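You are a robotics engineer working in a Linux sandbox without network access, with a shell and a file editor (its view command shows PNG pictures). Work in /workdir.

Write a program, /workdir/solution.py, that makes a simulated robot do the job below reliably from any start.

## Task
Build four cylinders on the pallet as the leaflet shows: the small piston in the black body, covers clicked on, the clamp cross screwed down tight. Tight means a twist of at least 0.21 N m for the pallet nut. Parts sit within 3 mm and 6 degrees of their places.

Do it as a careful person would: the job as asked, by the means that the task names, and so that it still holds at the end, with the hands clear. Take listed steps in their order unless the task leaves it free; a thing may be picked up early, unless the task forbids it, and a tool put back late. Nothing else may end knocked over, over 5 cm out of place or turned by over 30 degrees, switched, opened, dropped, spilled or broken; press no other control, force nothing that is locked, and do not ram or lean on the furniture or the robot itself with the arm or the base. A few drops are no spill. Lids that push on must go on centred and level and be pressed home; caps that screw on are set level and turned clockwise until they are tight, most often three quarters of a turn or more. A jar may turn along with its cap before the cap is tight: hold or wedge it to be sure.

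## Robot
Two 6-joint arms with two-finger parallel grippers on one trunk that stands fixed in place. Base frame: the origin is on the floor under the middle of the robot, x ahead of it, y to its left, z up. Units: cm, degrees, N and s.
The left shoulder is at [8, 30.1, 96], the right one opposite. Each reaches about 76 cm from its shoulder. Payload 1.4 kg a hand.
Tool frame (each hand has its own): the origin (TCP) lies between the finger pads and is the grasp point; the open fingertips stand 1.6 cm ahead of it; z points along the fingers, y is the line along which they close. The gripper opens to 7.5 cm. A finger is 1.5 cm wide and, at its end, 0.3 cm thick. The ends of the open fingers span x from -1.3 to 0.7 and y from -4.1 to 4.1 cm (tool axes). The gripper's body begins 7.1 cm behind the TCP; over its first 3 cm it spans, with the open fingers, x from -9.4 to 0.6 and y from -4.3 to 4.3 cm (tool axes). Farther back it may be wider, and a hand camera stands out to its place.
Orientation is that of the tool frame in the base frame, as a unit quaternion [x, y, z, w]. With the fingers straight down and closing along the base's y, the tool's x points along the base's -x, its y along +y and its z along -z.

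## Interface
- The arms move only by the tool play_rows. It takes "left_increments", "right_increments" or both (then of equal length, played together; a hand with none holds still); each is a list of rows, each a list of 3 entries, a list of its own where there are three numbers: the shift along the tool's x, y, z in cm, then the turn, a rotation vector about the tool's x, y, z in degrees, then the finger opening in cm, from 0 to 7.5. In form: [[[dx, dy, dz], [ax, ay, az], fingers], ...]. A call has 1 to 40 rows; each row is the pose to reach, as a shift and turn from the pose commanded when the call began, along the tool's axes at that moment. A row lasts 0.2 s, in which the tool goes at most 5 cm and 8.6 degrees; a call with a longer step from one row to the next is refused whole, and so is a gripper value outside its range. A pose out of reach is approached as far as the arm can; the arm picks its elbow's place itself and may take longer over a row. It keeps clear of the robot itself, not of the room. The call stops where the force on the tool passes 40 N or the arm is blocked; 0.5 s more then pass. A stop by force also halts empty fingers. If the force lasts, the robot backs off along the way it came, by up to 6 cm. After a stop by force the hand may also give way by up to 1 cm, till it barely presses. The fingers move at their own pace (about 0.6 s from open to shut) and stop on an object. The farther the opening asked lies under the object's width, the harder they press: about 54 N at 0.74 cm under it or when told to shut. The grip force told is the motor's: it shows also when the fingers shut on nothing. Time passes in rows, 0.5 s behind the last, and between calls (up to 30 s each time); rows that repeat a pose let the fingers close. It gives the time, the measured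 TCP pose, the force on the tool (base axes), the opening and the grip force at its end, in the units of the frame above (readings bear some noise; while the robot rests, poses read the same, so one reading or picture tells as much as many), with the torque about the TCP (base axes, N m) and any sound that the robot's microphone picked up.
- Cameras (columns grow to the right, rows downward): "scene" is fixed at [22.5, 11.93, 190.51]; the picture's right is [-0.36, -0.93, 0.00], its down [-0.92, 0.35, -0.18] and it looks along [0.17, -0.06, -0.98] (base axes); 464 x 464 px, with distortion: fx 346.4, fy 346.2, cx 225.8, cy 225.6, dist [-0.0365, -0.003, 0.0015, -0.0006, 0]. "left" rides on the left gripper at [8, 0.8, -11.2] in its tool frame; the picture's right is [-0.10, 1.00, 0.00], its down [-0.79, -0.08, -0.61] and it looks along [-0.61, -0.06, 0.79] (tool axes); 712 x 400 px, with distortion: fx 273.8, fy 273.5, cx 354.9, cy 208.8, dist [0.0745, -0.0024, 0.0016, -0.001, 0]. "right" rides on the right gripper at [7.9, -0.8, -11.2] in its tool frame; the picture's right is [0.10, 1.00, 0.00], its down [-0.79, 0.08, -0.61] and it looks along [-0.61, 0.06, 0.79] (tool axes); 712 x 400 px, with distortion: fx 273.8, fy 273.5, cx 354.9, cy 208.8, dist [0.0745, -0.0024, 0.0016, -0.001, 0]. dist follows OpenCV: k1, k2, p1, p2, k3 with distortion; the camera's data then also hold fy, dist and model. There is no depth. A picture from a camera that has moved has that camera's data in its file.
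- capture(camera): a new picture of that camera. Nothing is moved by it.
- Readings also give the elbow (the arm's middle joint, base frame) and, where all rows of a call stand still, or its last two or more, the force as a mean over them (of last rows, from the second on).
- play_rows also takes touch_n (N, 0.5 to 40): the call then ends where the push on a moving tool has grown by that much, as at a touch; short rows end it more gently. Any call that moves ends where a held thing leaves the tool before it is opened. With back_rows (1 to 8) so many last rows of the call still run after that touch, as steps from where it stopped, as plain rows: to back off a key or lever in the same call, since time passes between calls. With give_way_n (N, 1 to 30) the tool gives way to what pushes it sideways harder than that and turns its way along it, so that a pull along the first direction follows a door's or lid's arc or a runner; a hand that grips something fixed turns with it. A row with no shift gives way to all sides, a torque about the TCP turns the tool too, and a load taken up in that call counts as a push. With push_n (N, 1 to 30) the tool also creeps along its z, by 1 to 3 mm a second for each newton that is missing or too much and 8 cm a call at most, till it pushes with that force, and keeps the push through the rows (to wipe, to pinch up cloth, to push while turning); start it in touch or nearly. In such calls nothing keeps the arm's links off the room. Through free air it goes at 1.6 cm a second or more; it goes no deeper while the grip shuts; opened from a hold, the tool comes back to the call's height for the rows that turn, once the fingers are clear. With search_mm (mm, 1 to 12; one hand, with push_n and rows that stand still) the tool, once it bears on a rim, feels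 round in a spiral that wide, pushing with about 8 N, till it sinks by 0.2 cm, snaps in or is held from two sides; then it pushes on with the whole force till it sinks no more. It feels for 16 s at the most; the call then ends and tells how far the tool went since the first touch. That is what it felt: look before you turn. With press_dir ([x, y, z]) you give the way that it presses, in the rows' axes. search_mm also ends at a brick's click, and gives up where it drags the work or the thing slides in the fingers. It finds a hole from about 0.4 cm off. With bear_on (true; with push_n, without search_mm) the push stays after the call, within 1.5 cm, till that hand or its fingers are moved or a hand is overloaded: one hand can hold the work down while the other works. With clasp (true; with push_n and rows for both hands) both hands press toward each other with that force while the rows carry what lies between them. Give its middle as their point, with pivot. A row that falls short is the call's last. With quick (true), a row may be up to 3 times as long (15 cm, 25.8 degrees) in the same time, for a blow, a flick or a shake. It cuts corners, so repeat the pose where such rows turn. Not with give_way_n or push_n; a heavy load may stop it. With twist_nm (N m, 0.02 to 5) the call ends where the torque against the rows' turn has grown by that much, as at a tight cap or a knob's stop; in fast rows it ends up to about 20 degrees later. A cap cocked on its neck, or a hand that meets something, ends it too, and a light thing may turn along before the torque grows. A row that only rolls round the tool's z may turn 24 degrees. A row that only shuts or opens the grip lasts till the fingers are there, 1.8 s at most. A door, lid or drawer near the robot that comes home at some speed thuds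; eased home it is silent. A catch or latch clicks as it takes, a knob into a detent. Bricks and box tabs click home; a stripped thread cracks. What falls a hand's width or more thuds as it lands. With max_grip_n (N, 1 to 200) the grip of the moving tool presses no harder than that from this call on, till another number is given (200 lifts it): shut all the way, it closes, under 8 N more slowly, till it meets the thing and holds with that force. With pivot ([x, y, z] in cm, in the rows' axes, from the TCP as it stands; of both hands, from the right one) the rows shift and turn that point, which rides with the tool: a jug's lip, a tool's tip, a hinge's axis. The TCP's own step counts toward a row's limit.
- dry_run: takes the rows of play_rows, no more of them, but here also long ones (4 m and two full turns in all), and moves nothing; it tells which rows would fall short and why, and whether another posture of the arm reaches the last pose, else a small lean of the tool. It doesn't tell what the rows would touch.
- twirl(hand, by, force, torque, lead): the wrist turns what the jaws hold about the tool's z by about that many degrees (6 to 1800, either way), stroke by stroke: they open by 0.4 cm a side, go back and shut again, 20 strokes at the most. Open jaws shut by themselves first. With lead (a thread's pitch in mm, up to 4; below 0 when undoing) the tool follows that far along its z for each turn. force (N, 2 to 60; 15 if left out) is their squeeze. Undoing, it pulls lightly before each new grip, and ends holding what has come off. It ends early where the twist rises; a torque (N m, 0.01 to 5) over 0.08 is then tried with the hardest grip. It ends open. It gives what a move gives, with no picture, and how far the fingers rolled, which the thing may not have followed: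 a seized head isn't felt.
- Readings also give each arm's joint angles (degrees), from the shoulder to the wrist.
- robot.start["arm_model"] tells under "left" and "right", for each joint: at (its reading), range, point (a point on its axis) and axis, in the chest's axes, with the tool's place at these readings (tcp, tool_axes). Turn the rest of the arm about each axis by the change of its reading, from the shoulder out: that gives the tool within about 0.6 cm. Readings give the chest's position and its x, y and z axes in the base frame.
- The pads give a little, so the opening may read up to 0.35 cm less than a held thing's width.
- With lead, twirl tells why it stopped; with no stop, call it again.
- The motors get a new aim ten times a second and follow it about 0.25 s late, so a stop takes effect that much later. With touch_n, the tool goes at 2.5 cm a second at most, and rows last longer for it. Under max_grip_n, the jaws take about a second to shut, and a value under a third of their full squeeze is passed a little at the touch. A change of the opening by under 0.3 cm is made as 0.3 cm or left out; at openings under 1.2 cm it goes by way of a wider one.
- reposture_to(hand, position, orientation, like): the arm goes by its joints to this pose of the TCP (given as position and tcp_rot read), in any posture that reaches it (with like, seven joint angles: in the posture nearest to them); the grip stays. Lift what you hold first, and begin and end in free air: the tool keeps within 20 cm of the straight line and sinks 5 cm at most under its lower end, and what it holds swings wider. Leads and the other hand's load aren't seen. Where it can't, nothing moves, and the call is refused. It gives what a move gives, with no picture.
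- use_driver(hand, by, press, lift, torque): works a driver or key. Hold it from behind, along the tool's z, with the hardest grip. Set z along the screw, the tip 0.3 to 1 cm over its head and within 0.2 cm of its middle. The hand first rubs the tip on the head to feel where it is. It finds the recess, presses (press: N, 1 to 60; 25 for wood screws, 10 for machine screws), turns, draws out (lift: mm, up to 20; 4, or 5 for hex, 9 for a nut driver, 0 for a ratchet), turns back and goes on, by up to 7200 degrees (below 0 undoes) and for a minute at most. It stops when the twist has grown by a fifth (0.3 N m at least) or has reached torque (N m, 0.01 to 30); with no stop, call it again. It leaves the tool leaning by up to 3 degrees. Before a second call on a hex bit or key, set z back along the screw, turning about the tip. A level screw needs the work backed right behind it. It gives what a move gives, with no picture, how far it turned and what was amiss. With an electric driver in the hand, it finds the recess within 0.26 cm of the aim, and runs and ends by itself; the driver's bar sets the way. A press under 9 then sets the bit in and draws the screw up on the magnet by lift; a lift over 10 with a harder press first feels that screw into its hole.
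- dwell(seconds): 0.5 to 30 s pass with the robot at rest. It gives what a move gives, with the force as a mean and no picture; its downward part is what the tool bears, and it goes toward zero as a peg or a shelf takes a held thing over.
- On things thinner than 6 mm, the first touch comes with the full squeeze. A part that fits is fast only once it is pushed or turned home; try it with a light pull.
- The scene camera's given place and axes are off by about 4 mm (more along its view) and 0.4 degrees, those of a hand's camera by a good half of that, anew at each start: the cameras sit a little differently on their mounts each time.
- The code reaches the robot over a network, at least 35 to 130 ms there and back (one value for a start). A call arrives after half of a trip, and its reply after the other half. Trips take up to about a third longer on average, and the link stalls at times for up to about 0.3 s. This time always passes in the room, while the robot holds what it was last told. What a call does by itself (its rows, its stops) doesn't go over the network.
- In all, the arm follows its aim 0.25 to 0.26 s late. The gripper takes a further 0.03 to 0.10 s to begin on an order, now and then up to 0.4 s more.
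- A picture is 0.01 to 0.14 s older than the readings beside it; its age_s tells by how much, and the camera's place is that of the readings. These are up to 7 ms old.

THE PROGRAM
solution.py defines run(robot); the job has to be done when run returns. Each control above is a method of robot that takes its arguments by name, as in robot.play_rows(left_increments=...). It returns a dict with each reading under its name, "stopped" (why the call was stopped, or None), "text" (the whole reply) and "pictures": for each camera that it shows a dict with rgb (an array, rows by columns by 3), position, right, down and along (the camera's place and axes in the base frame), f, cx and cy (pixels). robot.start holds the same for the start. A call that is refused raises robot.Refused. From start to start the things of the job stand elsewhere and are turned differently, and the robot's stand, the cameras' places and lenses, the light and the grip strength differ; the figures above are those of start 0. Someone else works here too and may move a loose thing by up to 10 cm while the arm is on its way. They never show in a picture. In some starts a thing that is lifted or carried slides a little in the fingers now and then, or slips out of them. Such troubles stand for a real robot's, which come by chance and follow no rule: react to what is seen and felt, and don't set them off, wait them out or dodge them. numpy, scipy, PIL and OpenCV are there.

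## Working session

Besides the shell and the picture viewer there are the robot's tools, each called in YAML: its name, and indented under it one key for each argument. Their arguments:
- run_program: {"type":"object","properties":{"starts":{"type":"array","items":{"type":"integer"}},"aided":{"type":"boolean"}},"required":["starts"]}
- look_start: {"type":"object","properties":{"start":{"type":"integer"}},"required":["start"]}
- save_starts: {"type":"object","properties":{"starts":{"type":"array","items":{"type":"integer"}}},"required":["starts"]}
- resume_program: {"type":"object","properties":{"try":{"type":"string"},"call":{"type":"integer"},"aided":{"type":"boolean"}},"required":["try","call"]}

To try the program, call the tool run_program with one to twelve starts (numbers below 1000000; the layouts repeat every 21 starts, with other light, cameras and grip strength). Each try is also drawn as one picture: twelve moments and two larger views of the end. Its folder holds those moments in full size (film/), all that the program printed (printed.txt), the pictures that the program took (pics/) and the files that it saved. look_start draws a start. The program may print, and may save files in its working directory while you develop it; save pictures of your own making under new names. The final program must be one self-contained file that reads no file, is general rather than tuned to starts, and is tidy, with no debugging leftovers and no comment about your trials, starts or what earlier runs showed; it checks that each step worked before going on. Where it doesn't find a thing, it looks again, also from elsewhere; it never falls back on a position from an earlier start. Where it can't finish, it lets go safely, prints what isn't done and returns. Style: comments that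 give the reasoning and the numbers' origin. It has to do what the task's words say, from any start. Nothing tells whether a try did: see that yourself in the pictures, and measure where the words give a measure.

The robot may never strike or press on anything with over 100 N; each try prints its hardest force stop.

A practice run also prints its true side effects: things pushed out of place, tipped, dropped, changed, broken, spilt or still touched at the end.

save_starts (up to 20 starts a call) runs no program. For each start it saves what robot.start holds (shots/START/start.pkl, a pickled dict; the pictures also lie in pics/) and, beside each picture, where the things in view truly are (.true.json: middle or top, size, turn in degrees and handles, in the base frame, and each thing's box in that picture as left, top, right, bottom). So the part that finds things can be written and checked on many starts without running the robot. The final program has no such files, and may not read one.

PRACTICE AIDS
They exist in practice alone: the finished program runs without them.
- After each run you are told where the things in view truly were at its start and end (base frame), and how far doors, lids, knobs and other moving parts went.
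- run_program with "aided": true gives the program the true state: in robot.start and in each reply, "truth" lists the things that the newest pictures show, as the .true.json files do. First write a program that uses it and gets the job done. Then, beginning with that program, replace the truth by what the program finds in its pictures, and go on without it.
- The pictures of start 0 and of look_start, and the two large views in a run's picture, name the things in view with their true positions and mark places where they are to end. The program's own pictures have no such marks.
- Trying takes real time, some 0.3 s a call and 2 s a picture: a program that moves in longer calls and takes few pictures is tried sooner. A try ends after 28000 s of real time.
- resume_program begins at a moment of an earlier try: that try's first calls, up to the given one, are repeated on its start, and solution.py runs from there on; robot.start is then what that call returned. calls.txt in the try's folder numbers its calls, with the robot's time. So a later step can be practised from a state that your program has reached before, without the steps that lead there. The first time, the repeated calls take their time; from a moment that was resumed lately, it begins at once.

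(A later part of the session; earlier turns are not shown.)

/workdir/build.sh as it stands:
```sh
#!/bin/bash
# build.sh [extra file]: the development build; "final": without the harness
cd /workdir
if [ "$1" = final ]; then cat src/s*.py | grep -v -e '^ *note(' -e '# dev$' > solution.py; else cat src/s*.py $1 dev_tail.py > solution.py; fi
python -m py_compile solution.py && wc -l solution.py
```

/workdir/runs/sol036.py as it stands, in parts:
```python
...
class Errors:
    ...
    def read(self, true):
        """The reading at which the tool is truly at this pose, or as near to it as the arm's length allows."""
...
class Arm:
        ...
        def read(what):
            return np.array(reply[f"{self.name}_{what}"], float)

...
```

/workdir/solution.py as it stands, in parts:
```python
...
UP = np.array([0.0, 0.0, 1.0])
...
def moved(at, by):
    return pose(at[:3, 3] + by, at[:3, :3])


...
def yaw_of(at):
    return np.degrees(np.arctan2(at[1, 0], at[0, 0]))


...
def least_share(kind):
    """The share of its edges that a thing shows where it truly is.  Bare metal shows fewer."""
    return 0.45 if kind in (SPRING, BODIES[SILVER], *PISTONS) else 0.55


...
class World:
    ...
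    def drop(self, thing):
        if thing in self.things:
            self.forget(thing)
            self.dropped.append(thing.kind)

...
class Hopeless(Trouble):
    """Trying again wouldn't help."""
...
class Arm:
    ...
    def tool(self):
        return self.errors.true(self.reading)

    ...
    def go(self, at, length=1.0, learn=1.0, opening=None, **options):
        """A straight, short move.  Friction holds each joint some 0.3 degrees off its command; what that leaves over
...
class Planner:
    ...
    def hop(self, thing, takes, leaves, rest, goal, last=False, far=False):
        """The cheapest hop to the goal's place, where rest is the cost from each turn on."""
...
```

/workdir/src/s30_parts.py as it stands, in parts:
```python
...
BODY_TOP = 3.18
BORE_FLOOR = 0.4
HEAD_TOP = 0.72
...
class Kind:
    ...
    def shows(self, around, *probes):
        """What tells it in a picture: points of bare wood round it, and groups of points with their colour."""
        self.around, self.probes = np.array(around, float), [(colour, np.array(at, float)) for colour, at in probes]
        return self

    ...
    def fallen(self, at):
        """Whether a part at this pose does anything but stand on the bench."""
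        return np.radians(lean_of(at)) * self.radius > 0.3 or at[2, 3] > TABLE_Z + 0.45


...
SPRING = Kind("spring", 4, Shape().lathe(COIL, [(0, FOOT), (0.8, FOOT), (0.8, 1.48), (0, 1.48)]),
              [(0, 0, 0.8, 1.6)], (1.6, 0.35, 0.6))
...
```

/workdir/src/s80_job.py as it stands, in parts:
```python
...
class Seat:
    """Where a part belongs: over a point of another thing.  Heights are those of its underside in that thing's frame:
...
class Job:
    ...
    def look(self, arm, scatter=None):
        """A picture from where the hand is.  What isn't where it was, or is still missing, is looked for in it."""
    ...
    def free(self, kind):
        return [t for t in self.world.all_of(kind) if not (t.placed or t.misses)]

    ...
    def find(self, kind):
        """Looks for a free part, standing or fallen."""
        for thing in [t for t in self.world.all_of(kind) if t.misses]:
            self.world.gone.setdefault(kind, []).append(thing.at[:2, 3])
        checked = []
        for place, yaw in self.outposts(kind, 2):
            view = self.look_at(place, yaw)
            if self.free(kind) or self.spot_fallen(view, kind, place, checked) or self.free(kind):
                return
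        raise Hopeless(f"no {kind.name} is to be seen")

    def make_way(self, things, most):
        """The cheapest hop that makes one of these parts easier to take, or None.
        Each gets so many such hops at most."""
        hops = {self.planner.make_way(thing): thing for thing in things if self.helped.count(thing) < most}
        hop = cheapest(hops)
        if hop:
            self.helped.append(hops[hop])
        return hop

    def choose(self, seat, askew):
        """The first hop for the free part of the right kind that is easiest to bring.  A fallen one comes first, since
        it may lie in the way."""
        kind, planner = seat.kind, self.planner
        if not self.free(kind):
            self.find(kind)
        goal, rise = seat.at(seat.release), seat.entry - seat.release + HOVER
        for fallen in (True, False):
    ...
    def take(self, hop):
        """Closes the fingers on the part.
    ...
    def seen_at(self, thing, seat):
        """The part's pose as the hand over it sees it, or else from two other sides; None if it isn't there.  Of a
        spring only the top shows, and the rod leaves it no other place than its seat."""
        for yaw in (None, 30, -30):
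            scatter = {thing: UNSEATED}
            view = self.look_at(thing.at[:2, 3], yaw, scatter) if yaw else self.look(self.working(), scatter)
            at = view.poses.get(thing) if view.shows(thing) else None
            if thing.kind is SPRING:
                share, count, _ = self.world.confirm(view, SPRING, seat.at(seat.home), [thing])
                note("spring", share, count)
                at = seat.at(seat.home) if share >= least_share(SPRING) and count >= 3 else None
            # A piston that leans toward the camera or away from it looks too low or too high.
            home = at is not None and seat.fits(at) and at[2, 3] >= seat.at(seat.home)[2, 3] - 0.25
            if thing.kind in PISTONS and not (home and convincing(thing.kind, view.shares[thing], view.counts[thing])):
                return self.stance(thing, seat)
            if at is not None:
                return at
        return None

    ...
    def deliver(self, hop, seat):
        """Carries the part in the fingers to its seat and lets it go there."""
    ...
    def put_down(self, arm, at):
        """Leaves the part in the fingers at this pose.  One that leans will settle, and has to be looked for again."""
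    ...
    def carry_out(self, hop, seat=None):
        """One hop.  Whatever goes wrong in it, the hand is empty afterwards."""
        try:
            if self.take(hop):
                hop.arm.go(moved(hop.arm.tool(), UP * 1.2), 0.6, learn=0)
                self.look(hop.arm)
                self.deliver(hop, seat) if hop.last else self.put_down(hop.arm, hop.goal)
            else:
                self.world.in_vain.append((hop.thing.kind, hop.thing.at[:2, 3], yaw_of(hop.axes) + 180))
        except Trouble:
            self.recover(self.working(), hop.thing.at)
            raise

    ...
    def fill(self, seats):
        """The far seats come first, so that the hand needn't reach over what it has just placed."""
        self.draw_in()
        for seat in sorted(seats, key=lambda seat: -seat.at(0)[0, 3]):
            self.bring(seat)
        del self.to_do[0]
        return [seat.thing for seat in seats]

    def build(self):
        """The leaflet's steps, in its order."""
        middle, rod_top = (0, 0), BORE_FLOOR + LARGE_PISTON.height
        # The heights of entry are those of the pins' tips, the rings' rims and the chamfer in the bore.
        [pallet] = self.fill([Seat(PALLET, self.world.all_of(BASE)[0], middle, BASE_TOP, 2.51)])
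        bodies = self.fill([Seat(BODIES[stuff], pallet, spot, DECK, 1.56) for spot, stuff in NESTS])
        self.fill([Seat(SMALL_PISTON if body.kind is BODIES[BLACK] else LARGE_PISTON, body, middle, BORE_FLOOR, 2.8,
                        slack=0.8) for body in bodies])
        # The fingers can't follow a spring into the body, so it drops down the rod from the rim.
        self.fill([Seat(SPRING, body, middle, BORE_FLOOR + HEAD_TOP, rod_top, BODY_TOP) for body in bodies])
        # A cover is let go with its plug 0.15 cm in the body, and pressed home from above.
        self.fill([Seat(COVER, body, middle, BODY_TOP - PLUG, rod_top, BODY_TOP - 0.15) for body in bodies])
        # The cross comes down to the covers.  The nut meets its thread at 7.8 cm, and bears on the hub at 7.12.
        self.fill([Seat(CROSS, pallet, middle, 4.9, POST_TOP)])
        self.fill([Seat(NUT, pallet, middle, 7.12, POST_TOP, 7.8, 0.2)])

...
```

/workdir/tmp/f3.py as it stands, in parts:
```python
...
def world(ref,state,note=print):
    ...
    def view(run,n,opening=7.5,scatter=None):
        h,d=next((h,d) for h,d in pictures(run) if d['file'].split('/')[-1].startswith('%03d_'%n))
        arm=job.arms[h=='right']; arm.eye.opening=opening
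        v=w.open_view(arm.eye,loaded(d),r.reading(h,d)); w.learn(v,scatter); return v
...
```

View /workdir/tmp/a.png

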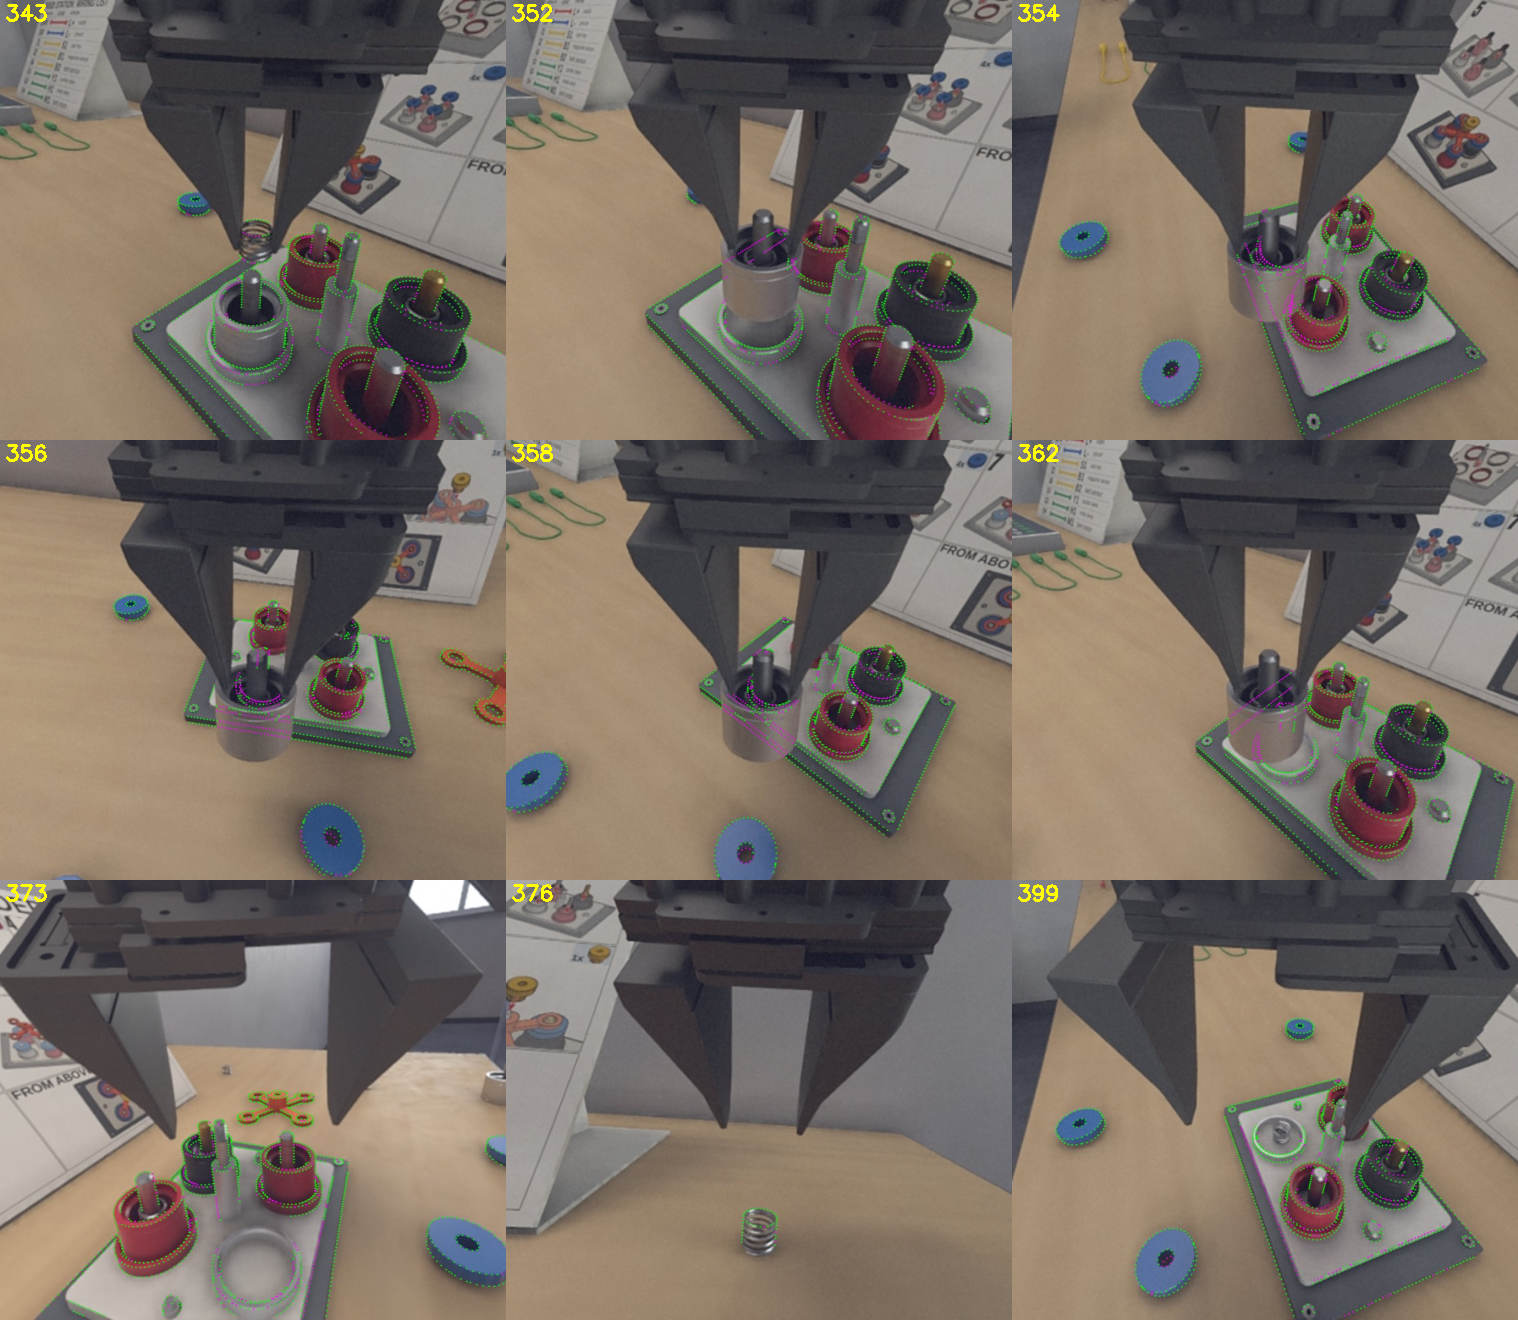

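```bash
cd /workdir && cat src/s70_arm.py | sed -n 1,243p; grep -n -A6 "^SPRING\|^def make_piston\|^LARGE_PISTON" src/s30_parts.py | cut -c1-160; sed -n 1,12p src/s30_parts.py
```

```text
# ---------------------------------------------------------------- moving an arm


class Trouble(Exception):
    """A step didn't work out; the text says how."""


class Dropped(Trouble):
    """The part has left the fingers."""


class Hopeless(Trouble):
    """Trying again wouldn't help."""


OUT_OF_REACH = "out of reach"
# The joints' stiffness (N m per radian): the torque that they read over the angle by which they lag.
STIFFNESS = np.array([80.0, 80.0, 80.0, 10.0, 10.0, 10.0])
# So many pictures in a row have to be steady before a single one is trusted.
STEADY_PICTURES = 14


def between(a, b, share):
    return pose(a[:3, 3] + share * (b - a)[:3, 3], a[:3, :3] @ turn(share * turn_of(inv(a) @ b)))


def rows_needed(a, b, length, angle=8.2):
    return int(max(1, np.ceil(norm((b - a)[:3, 3]) / length), np.ceil(norm(turn_of(inv(a) @ b)) / angle)))


def line(a, b, length, angle=8.2):
    count = rows_needed(a, b, length, angle)
    return [between(a, b, (k + 1) / count) for k in range(count)]


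class Arm:
    """One arm.  Poses are true ones unless they are called readings; the aim is the reading last commanded."""

    def __init__(self, robot, world, name):
        self.robot, self.world, self.name, self.side = robot, world, name, 1 if name == "left" else -1
        self.take(robot.start)
        self.aim, self.opening, self.trim, self.halted = self.reading, 7.5, np.zeros(6), False
        self.snaps, self.checks = 0, STEADY_PICTURES
        self.eye = world.add_eye(self.side, inv(self.reading) @ Picture(robot.start["pictures"][name]).read)
        self.errors = self.eye.errors

    def take(self, reply):
        def read(what):
            return np.array(reply[f"{self.name}_{what}"], float)

        self.reading = pose(read("position"), Rotation.from_quat(read("tcp_rot")).as_matrix())
        self.force, self.torque, self.width = read("contact_force"), read("wrist_torque"), float(read("gripper_width"))
        self.text = reply["text"]

    def tool(self):
        return self.errors.true(self.reading)

    def strain(self, poses):
        """For tool poses: the wrist's distance from the shoulder, and how far the joints are from their stops."""
        offsets, front, back = self.errors.parts(joints_for(self.side, self.reading)[0], self.errors.values)
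        q, stretch = joints_for(self.side, inv(front) @ poses @ inv(back))
        q = q - offsets
        return stretch, np.minimum(q - JOINT_LOW, JOINT_HIGH - q).min(-1)

    def play(self, readings, opening=None, **options):
        """Commands one reading per row.  Returns why the arm stopped early, or None."""
        self.opening = self.opening if opening is None else float(np.clip(opening, 0, 7.5))
        readings = [within_ranges(self.side, at) for at in readings]
        # A row may be 5 cm and 8.6 degrees long.
        readings = [at for a, b in zip([self.aim] + readings[:-1], readings) for at in line(a, b, 4.9, 8.5)]
        for first in range(0, len(readings), 40):
            steps = [step_of(inv(self.aim) @ at) for at in readings[first:first + 40]]
            rows = [[step[:3].tolist(), step[3:].tolist(), self.opening] for step in steps]
            try:
                reply = self.robot.play_rows(**{self.name + "_increments": rows}, **options)
            except self.robot.Refused as refusal:
                raise Trouble(f"a move was refused: {refusal}")
            self.take(reply)
            self.aim, self.eye.opening = readings[first + len(rows) - 1], self.width
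            self.snaps += bool(re.search("heard.*(snap|click)", self.text))
            # A row that falls short ends the call too.
            stopped = reply["stopped"] or (OUT_OF_REACH if OUT_OF_REACH in self.text else None)
            if stopped:
                self.aim, self.trim, self.halted = self.reading, np.zeros(6), True
            if self.eye.load and self.opening == 0 and self.width < self.eye.girth - 0.6:
                raise Dropped(f"the {self.eye.load.kind.name} left the fingers")
            if stopped:
                return stopped
        return None

    def grip(self, opening, **options):
        self.play([self.aim], opening, **options)

    def trimmed(self, reading):
        """The command for a reading.  A nearly straight arm keeps its stretch, since the least change swings the elbow,
        and friction then throws the hand up or down."""
        at = pose(reading[:3, 3] + self.trim[:3], turn(self.trim[3:]) @ reading[:3, :3])
        wanted, stretch = joints_for(self.side, np.array([reading, at]))[1]
        return moved(at, (wanted - stretch) * (wanted > 51.3) * self.outward(at))

    def outward(self, at):
        return unit((at[:3, 3] - root_of(self.side)) * [1, 1, 0])

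    def go(self, at, length=1.0, learn=1.0, opening=None, **options):
        """A straight, short move.  Friction holds each joint some 0.3 degrees off its command; what that leaves over
        (or the share of it in learn) is added to the next commands."""
        reading = self.errors.read(at)
        stopped = self.play(line(self.aim, self.trimmed(reading), length, 6.0), opening, **options)
        if not stopped:
            self.learn(reading, learn)
        return stopped

    def learn(self, reading, share):
        left_over = turn_of(reading @ inv(self.reading))
        self.trim[:3] = np.clip(self.trim[:3] + share * (reading - self.reading)[:3, 3], -1.6, 1.6)
        self.trim[3:] = np.clip(self.trim[3:] + 0.7 * share * left_over * (abs(left_over) > 0.3), -2.5, 2.5)

    def settle(self, at, level, height, tries=4, length=0.6):
        """Goes there, and again till the tool is within level of the place and within height of its height."""
        for _ in range(tries):
            miss = (self.tool() - at)[:3, 3]
            if norm(miss[:2]) < level and abs(miss[2]) < height and norm(turn_of(inv(at) @ self.tool())) < 0.8:
                break
            if self.go(at, length):
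                raise Trouble(f"the {self.name} hand met something")

    def straining(self, reading, force):
        """The command that makes the soft joints push with this force (N, base axes) while held at a reading."""
        q = joints_for(self.side, reading)[0]
        slopes = [(tool_for(self.side, q + 0.1 * e) - tool_for(self.side, q))[:3, 3] / 100 / np.radians(0.1)
                  for e in np.eye(6)]
        return tool_for(self.side, q + np.degrees(np.array(slopes) @ force / STIFFNESS))

    def pushing(self, at, force):
        return self.trimmed(self.straining(self.errors.read(at), force))

    def pressing(self, at, force):
        """The command for a firm push downward.  The robot stops where its soft wrist is bent by 9 degrees, which takes
        1.6 N m.  So the push leans till its line passes within 5 cm of the wrist."""
        reach = (at - joint_frames(self.side, joints_for(self.side, at)[0])[3])[:3, 3]
        lever = reach * [1, 1, 0]
        return self.pushing(at, force * (unit(lever) * max(0, norm(lever) - 5) / -reach[2] - UP))

    def wiggle(self, at):
        """Presses down with 3 N and circles twice with up to 0.8 N, which frees the joints from their friction and lets
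        a part find its chamfer.  A command that merely lies lower would push outward nearly as hard as down."""
        sizes = np.r_[np.linspace(0.2, 0.8, 6), [0.8] * 8, 0.5, 0.2]
        forces = [turn(UP * 360 / 7 * k)[:, 0] * size - UP * min(3, 1 + k) for k, size in enumerate(sizes)]
        return self.play([self.pushing(at, force) for force in forces])

    def rise(self, by):
        """Straight up.
        A stop leaves the robot's own command known to a centimetre only; in free air the tool shows it."""
        self.go(self.within_reach(moved(self.tool(), UP * by)), 0.9, learn=0)
        if self.halted:
            self.aim, self.halted = self.reading, False

    def within_reach(self, at, stretch=51.1):
        """The pose, drawn toward the shoulder if need be."""
        for _ in range(4):
            at = moved(at, min(0, stretch - self.strain(at)[0]) * self.outward(at))
        return at

    def travel(self, goal, room, opening=None):
        """A long move through free air.  Where a row falls short, the rest of the way is planned anew."""
        heavy = bool(self.eye.load) and self.eye.load.kind is PALLET
        for _ in range(3):
            rows = self.route(goal, room, opening)
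            stopped = self.play([self.straining(at, UP * PALLET_WEIGHT) for at in rows] if heavy else rows, opening)
            if stopped != OUT_OF_REACH:
                break
        if stopped:
            raise Trouble(f"the {self.name} hand was stopped on its way: {stopped}")
        if self.halted:
            self.aim, self.halted = self.reading, False
        self.trim = np.r_[(self.aim - self.reading)[:3, 3], turn_of(self.aim @ inv(self.reading)) * heavy]

    def route(self, goal, room, opening):
        """Straight up, across by the joints as low as the things allow, and straight down to the goal."""
        start = self.tool()
        points = hand_points(max(self.width, opening or 0))
        if self.eye.load:
            points = np.r_[points, load_points(self.eye.load.kind, self.eye.hold)]
        # A part may have been moved unseen, so nothing passes lower than the tallest of them (4.6 cm) and 1 cm more.
        lowest = max(max(min(at[2, 3], 88.0), at[2, 3] + TABLE_Z + 5.6 - carry(at, points[:, :3])[:, 2].min())
                     for at in (start, goal))
        for height in np.arange(lowest, 104, 1.0):
            ends = [self.within_reach(moved(at, UP * max(0, height - at[2, 3]))) for at in (start, goal)]
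            q0, q1 = [joints_for(self.side, self.errors.read(at))[0] for at in ends]
            across = np.array([tool_for(self.side, q0 + share * (q1 - q0)) for share in np.linspace(0, 1, 31)])
            true = [self.errors.true(at) @ inv(at) for at in (across[0], across[-1])]
            path = [between(*true, share) @ at for share, at in zip(np.linspace(0, 1, 31), across)]
            # On the move the tool strays from its command by up to a centimetre.
            if room.clearance(np.array(path), points, 1.2).min() > 1.5:
                break
        else:
            raise Trouble("there is no free way for the hand")
        # The first and the last row are short, to start and end gently.
        length = 3.6 if self.eye.load else 4.5
        pace = np.cumsum([0] + [max(norm((b - a)[:3, 3]) / length, norm(turn_of(inv(a) @ b)) / 7.8)
                                for a, b in zip(across[:-1], across[1:])])
        total = pace[-1]
        marks = np.r_[0.4, np.linspace(0.4, total - 0.4, int(total + 0.2) + 1)[1:], total] if total > 1 else [total]
        last = self.errors.read(goal)
        up = line(self.aim, across[0], 2.0) if ends[0][2, 3] > start[2, 3] + 0.3 else []
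        over = [tool_for(self.side, q0 + share * (q1 - q0)) for share in np.interp(marks, pace, np.linspace(0, 1, 31))]
        down = line(across[-1], last, 1.6) if ends[1][2, 3] > goal[2, 3] + 0.05 else []
        rows = up + over + down
        return rows + rows[-1:]

    def capture(self):
        return self.robot.capture(camera=self.name)["pictures"][self.name]

    def picture(self):
        """A picture and its reading.  After a move the wrist may tremble for a second, which throws a picture off by
        degrees though the readings hardly show it.
        So each is checked against a second one, till enough in a row have been steady."""
        data = self.capture()
        for _ in range(5 if self.checks > 0 else 0):
            before, data = data, self.capture()
            note("    drift", drift(before, data))
            if drift(before, data) < 1.0:
                break
            self.checks = STEADY_PICTURES
            self.play([self.aim] * 2)
            data = self.capture()
        self.checks -= 1
        return data, self.reading

    def look(self, scatter=None):
        """A picture, taken into what is known.  One that doesn't fit is taken again; if the fixed things still don't
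        show where they should, the arm's errors are greater than was thought."""
        for attempt in range(3):
            view = self.world.open_view(self.eye, *self.picture())
            self.world.learn(view, scatter)
            if not view.astray(fixed=attempt > 0) or attempt == 2:
                return view
            self.checks = max(self.checks, 2)
            self.play([self.aim] * 2)
            if attempt:
                self.world.unsettle(self.eye)


129:def make_piston(name, count, head, radius, rod, colours, *probes):
130-    shape = Shape().lathe(head, [(0, FOOT), (radius, FOOT), (radius, HEAD_TOP), (0, HEAD_TOP)])
131-    shape.lathe(rod, [(0.495, HEAD_TOP), (0.495, 4.46), (0.365, 4.6), (0, 4.6)])
132-    columns = [(0, 0, radius, HEAD_TOP), (0, 0, 0.5, 4.6)]
133-    kind = Kind(name, count, shape, columns, (1.0, 3.15, 3.85)).shows(near_side(radius + 0.6), *probes)
134-    # The bore is too dark to show the head and the lower half of the rod.
135-    kind.sunk = copy.copy(shape)
--
161:LARGE_PISTON = make_piston("large piston", 3, BLACK, 1.245, STEEL, ("black or seal", "metal"),
162-                           ("black", ring(0.9, 0.6, 9, -130, 130)), ("not black", ring(1.6, 2.6, 2, 90)))
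163-SMALL_PISTON = make_piston("small piston", 1, BRASS, 0.94, BRASS, ("brass or seal", "brass or seal"),
164-                           ("brass", np.r_[ring(0.6, 0.5, 4, -100, 100), np.outer((1.5, 2.2, 2.9, 3.6, 4.2), UP)]),
165-                           ("not brass", np.r_[ring(1.1, 2.8, 2, 90), ring(1.1, 3.6, 2, 90)]))
166-PISTONS = (LARGE_PISTON, SMALL_PISTON)
167-# In the fingers the red seal stands out from the black head, and its edges mustn't be taken for the head's.
168:LARGE_PISTON.close_up = copy.deepcopy(LARGE_PISTON.shape).lathe(RED, [(1.255, 0.21), (1.255, 0.51)])
169-
170:SPRING = Kind("spring", 4, Shape().lathe(COIL, [(0, FOOT), (0.8, FOOT), (0.8, 1.48), (0, 1.48)]),
171-              [(0, 0, 0.8, 1.6)], (1.6, 0.35, 0.6))
172:SPRING.shows(np.r_[near_side(1.35), ring(1.35, 1.2, 2, 90), [(-1.4, 0, 1.6)]],
173-             ("steel", np.r_[ring(0.6, 0.35, 4, -90, 90), ring(0.6, 0.8, 4, 45), ring(0.6, 1.3, 6)]))
174:SPRING.falls((0, 90), 30, ("steel", rings(0.6, 0.25, 0.75, 1.25)))
175-
176-COVER = Kind("cover", 4, Shape().lathe(BLUE, [(0.535, FOOT), (1.53, FOOT), (1.53, PLUG), (1.975, PLUG),
177-                                              (1.975, COVER_TOP), (0.535, COVER_TOP), (0.535, FOOT)]),
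178-             [(0, 0, 2.0, 1.4)], (4.0, 0.62, 0.62), (2.5, COVER_TOP))
179-COVER.shows(near_side(2.6), ("blue", np.r_[ring(1.65, 1.3, 10), ring(1.0, 1.4, 4)]))
180-COVER.falls((0, 22, 90, 158, 180), 72, ("blue", np.r_[rings(1.75, 0.7, 1.2), rings(1.3, 0.2)]))
# ---------------------------------------------------------------- the parts
# Sizes are measured from hand-camera pictures.  Each part's frame has its origin in the middle of its underside.

TABLE_Z = 74.0
BASE_TOP = 1.0
DECK = 0.8
BODY_TOP = 3.18
BORE_FLOOR = 0.4
HEAD_TOP = 0.72
PLUG = 0.52
COVER_TOP = 1.39
HUB_TOP = 2.2
```

```bash
cd /workdir && python - <<'E'
import glob,re,numpy as np
np.set_printoptions(precision=2,suppress=True,linewidth=180)
from collections import defaultdict
fin=defaultdict(list); wig=defaultdict(list); nruns=0
for f in sorted(glob.glob('runs/0[2-3][0-9]_*/log.txt')):
    kind=None; last=None; w=False; L=open(f).read().split('\n'); nruns+=1; z=None
    for l in L:
        m=re.search(r' HOP ([a-z ]+?) \[',l)
        if m:
            if last is not None: fin[kind].append((last,w))
            kind=m.group(1).split()[-1]; last=None; w=False
        m=re.search(r'down to ([\d.]+) \[(.*)\]',l)
        if m: last=float(m.group(2).split()[2]); goal=float(m.group(1))
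        if ' wiggle ' in l: w=True
print(nruns)
for k,v in fin.items():
    v=np.array(v)
    for w in (0,1):
        a=v[v[:,1]==w,0]
        if len(a): print(k,'wiggled' if w else 'plain',len(a),np.percentile(a,[0,1,10,50,90,100]))
E
```

```text
83
piston plain 280 [-0.09 -0.07 -0.03  0.05  0.24  0.69]
piston wiggled 28 [-0.37 -0.29 -0.01  0.29  0.61  0.7 ]
pallet plain 73 [-0.02 -0.01  0.01  0.08  0.16  0.37]
pallet wiggled 16 [-0.02 -0.01  0.03  0.08  0.21  0.88]
body plain 227 [-0.09 -0.05 -0.03  0.05  0.18  0.29]
body wiggled 74 [-0.09 -0.08 -0.03  0.03  0.17  0.49]
spring plain 251 [-0.21 -0.2  -0.08  0.03  0.18  0.3 ]
spring wiggled 14 [-0.46 -0.46 -0.45 -0.19  0.16  0.18]
cover plain 243 [-0.21 -0.18 -0.08  0.04  0.19  0.27]
cover wiggled 19 [-0.19 -0.18 -0.13  0.11  0.25  0.3 ]
cross plain 37 [-0.03 -0.03  0.01  0.11  0.23  0.3 ]
cross wiggled 28 [0.01 0.01 0.03 0.08 0.19 0.25]
```

```bash
cd /workdir && python - <<'E'
import glob,re,numpy as np
np.set_printoptions(precision=2,suppress=True,linewidth=180)
from collections import defaultdict
S=defaultdict(list); sp=[]
for f in sorted(glob.glob('runs/03[0-9]_*/log.txt')+glob.glob('runs/02[4-9]_*/log.txt')):
    L=open(f).read().split('\n')
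    for i,l in enumerate(L):
        m=re.match(r'\[\d+ \d+\] spring ([\d.]+) ([\d.]+)',l)
        if m:
            sp.append((float(m.group(1)),float(m.group(2))))
            for n,s,c in re.findall(r'(redbod|blackb|silver):([\d.]+)/(\d+)',L[i-1]):
                if int(c)>=20:
                    S[n].append(float(s))
                    if float(s)<(0.45 if n=='silver' else 0.55): print(f,l[:30],n,s,c)
for k,v in S.items(): print(k,len(v),np.percentile(v,[0,1,5,50]))
sp=np.array(sp); print(len(sp),np.percentile(sp[:,0],[0,1,2,5,10,25,50]))
E
```

```text
runs/027_start81/log.txt [345 358] spring 0.81470588235 blackb 0.40 48
runs/036_start2165/log.txt [352 402] spring 0.0 12.599999 silver 0.32 45
runs/036_start2165/log.txt [356 410] spring 0.16901408450 silver 0.21 23
runs/036_start2165/log.txt [397 498] spring 0.30769230769 silver 0.16 52
redbod 284 [0.6  0.74 0.81 0.91]
blackb 150 [0.4  0.66 0.73 0.85]
silver 129 [0.16 0.24 0.69 0.89]
167 [0.   0.26 0.4  0.55 0.62 0.71 0.8 ]
```

```bash
cd /workdir && grep -h "FAILURE" runs/0[23][0-9]_*/log.txt | sed -E 's/^\[[0-9 ]+\] //' | sort | uniq -c | sort -rn | head -20; for f in runs/0[23][0-9]_*/log.txt; do grep -H "left the fingers" $f | grep FAILURE | sed -E 's#runs/##; s#/log.txt##' ; done | cut -c1-90
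```

```text
      4 FAILURE the large piston left the fingers
      3 FAILURE the spring left the fingers
      3 FAILURE the small piston left the fingers
      3 FAILURE the hand met something over the silver body
      3 FAILURE the clamp cross left the fingers
      3 FAILURE no spring is within reach
      2 FAILURE the pallet left the fingers
      2 FAILURE the nut left the fingers
      2 FAILURE the cover left the fingers
      2 FAILURE no large piston is within reach
      1 FAILURE the silver body left the fingers
      1 FAILURE the red body left the fingers
      1 FAILURE the pallet doesn't go in
      1 FAILURE the large piston doesn't go in
      1 FAILURE the black body left the fingers
      1 FAILURE something is under the large piston
      1 FAILURE no small piston is within reach
      1 FAILURE no small piston is to be seen
      1 FAILURE no nut is within reach
020_start53:[54 56] FAILURE the pallet left the fingers
021_start51:[20 462] FAILURE the cover left the fingers
021_start51:[219 693] FAILURE the clamp cross left the fingers
021_start51:[263 773] FAILURE the nut left the fingers
022_start59:[278 286] FAILURE the large piston left the fingers
022_start59:[400 437] FAILURE the cover left the fingers
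022_start59:[579 676] FAILURE the nut left the fingers
022_start60:[570 600] FAILURE the clamp cross left the fingers
022_start61:[402 498] FAILURE the large piston left the fingers
022_start61:[812 1018] FAILURE the clamp cross left the fingers
022_start62:[442 452] FAILURE the spring left the fingers
022_start63:[102 99] FAILURE the black body left the fingers
022_start63:[208 234] FAILURE the large piston left the fingers
022_start63:[451 569] FAILURE the small piston left the fingers
022_start64:[247 281] FAILURE the small piston left the fingers
022_start65:[333 354] FAILURE the spring left the fingers
022_start66:[187 195] FAILURE the small piston left the fingers
022_start67:[257 274] FAILURE the large piston left the fingers
022_start67:[349 399] FAILURE the spring left the fingers
023_start77:[69 62] FAILURE the pallet left the fingers
036_start2159:[138 159] FAILURE the silver body left the fingers
036_start2165:[157 169] FAILURE the red body left the fingers
```

```bash
cd /workdir && grep -l "hand met something over" runs/0[23][0-9]_*/log.txt; awk -F'[][ ]' '$2>=119 && $2<=139' runs/036_start2159/log.txt | sed -E 's/ +/ /g' | grep -v "look shift" | cut -c1-260
```

```text
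runs/027_start80/log.txt
runs/030_start227/log.txt
runs/036_start2159/log.txt
[119 132] drift 1.3324475288391113
[120 133] r 2 rows [24.79 28.83 81.61] lag [-0.03 -0. -0.45] F [-0.8 -0.6 0.8] T [ 0. 0.01 -0.01] w 5.8 
[122 133] drift 0.0747733861207962
[122 133] looked for ['spring'] new []
[122 133] gap 1.4 miss [-0.01 0.01 4.82]
[123 134] r 4 rows [24.72 28.86 80.65] lag [0. 0. 0.] F [ 0.2 -0.3 0. ] T [ 0.01 0.02 -0.04] w 5.8 ["right hand out of reach, approached as far as the arm can: row 2 (row 2: the arm would meet the robot's body; short by 1.2 cm and 0.0 degrees)"]
[123 134] FAILURE the hand met something over the silver body
[124 135] r 1 rows [24.68 28.77 80.18] lag [0.05 0.08 0.48] F [-0.5 1. -0.5] T [ 0.02 -0.04 0. ] w 6.4 
[125 136] r 3 rows [24.53 28.55 82.03] lag [0.15 0.19 1.17] F [-2.3 -7.6 -1.2] T [ 0.05 -0.02 0. ] w 6.4 
[125 136] HOP silver body [24.81 29.1 ] left cost 0.6 tilt 25 yaw 75 Grip lean 0 to 0 [43.75 10.68 75.8 ] True
[126 142] r 26 rows [ 33.4 -42.95 96.77] lag [-0.2 0.27 0.24] F [ 0.9 -0.2 0.8] T [-0.03 -0.03 0.01] w 6.4 
[127 146] l 15 rows [24.82 28.94 81.28] lag [-0.06 -0.02 -0.11] F [-0.8 -0.9 0.3] T [ 0. 0.02 -0.03] w 5.79 
[128 146] looked for ['spring'] new []
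[128 146] gap 1.4 miss [0.05 0.03 4.62]
[129 148] l 4 rows [24.83 28.8 77.09] lag [-0.12 0.09 -0.03] F [-0.1 1.1 0.9] T [-0.03 0.03 0.02] w 5.79 
[130 149] l 1 rows [24.71 28.83 76.64] lag [-0.07 0.18 0.01] F [0. 0.2 1.4] T [-0.05 0.06 -0.01] w 5.79 
[131 149] l 1 rows [24.64 29.01 76.69] lag [ 0.06 0.1 -0.01] F [-0.6 -0.7 -1.2] T [-0.01 -0.03 0.04] w 5.79 
[132 150] l 1 rows [24.68 28.91 76.68] lag [ 0.15 0.12 -0.02] F [-0.4 0.3 1. ] T [-0.03 -0.01 0.01] w 5.79 
[133 151] l 1 rows [24.91 28.94 76.67] lag [ 0.02 0.1 -0.01] F [-2.2 1. 1.6] T [-0.04 0.03 0.05] w 5.79 
[134 151] looked for ['cover', 'spring'] new []
[134 151] gap 1.4 miss [ 0.09 0.03 -0. ]
[135 153] l 1 rows [24.84 28.94 76.67] lag [ 0.04 0.09 -0.01] F [-1.2 0.8 0.9] T [ 0.03 0.01 -0.04] w 3.9 
[135 153] taken silver body width 3.9 off [0.23 0.05 0.85]
[136 154] l 3 rows [24.73 29.04 77.79] lag [0.13 0.01 0.06] F [ 1. 0.1 -0.8] T [-0.01 -0.04 -0.07] w 3.9 
[137 154] hold share 0.86/57 surprise 1.8 loose [-0. 0.04 -0.05 0.85 0.56 -0. ] used [ 0. 0.02 -0.04 0.6 0.42 -0. ]
[137 154] looked for ['spring'] new []
[138 159] l 18 rows [43.73 10.8 81.2 ] lag [0. 0. 0.] F [ 0.6 -0.2 -0.5] T [ 0.01 -0.02 -0.01] w 0.0 ['stopped in row 18 (left hand): the held thing left the tool; the commanded pose is now the measured one']
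[138 159] DROPPED silver body [43.86 10.75 78.5 ]
[138 159] FAILURE the silver body left the fingers
[139 160] l 1 rows [43.71 10.78 81.2 ] lag [0.02 0.02 0. ] F [0.3 0. 0.7] T [ 0.01 0.05 -0.05] w 0.6 
```

```bash
cd /workdir && python - <<'E'
def sub(f,a,b):
    s=open(f).read(); assert s.count(a)==1,(f,a); open(f,'w').write(s.replace(a,b))
J='src/s80_job.py'
sub(J,'''        # The fingers can't follow a spring into the body, so it drops down the rod from the rim.
        self.fill([Seat(SPRING, body, middle, BORE_FLOOR + HEAD_TOP, rod_top, BODY_TOP) for body in bodies])
''','''        # Fingertips that open in the bore wedge there and lift the body, and the soft arm may sag by 0.5 cm.  So a
        # spring is let go over the rim, with at least half its length on the rod, and drops down that.
        self.fill([Seat(SPRING, body, middle, BORE_FLOOR + HEAD_TOP, rod_top, BODY_TOP + 0.4, 0.6) for body in bodies])
''')
sub(J,'''                at = seat.at(seat.home) if share >= least_share(SPRING) and count >= 3 else None
''','''                shown = share >= least_share(SPRING) and count >= 3 and view.shows(seat.parent)
                at = seat.at(seat.home) if shown else None
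''')
sub(J,'''        spring only the top shows, and the rod leaves it no other place than its seat."""''','''        spring only the top shows in the body, and the rod leaves it no other place than its seat."""''')
sub(J,'''        try:
            if self.take(hop):
                hop.arm.go(moved(hop.arm.tool(), UP * 1.2), 0.6, learn=0)
                self.look(hop.arm)
                self.deliver(hop, seat) if hop.last else self.put_down(hop.arm, hop.goal)
            else:
                self.world.in_vain.append((hop.thing.kind, hop.thing.at[:2, 3], yaw_of(hop.axes) + 180))
''','''        self.world.in_vain.append((hop.thing.kind, hop.thing.at[:2, 3].copy(), yaw_of(hop.axes) + 180))
        try:
            if self.take(hop):
                self.world.in_vain.pop()
                hop.arm.go(moved(hop.arm.tool(), UP * 1.2), 0.6, learn=0)
                self.look(hop.arm)
                self.deliver(hop, seat) if hop.last else self.put_down(hop.arm, hop.goal)
''')
sub(J,'''            if hop:
                return hop
        raise Hopeless(f"no {kind.name} is within reach")
''','''            if hop:
                return hop
        # A fallen one may lie otherwise than it seemed to, or be something that looks alike: it is looked for anew.
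        doubtful = [thing for thing in self.free(kind) if kind.fallen(thing.at)]
        for thing in doubtful:
            self.world.in_vain.append((kind, thing.at[:2, 3], 0.0))
            self.world.drop(thing)
        raise (Trouble if doubtful else Hopeless)(f"no {kind.name} is within reach")
''')
sub(J,'''raise Hopeless(f"no {kind.name} is to be seen")''','''raise Hopeless(f"no {kind.name} is to be found within reach")''')
E
./build.sh && cp solution.py runs/sol037.py; grep -n "def fallen" -A3 src/s30_parts.py
```

```text
2913 solution.py
60:    def fallen(self, at):
61-        """Whether a part at this pose does anything but stand on the bench."""
62-        return np.radians(lean_of(at)) * self.radius > 0.3 or at[2, 3] > TABLE_Z + 0.45
63-
```

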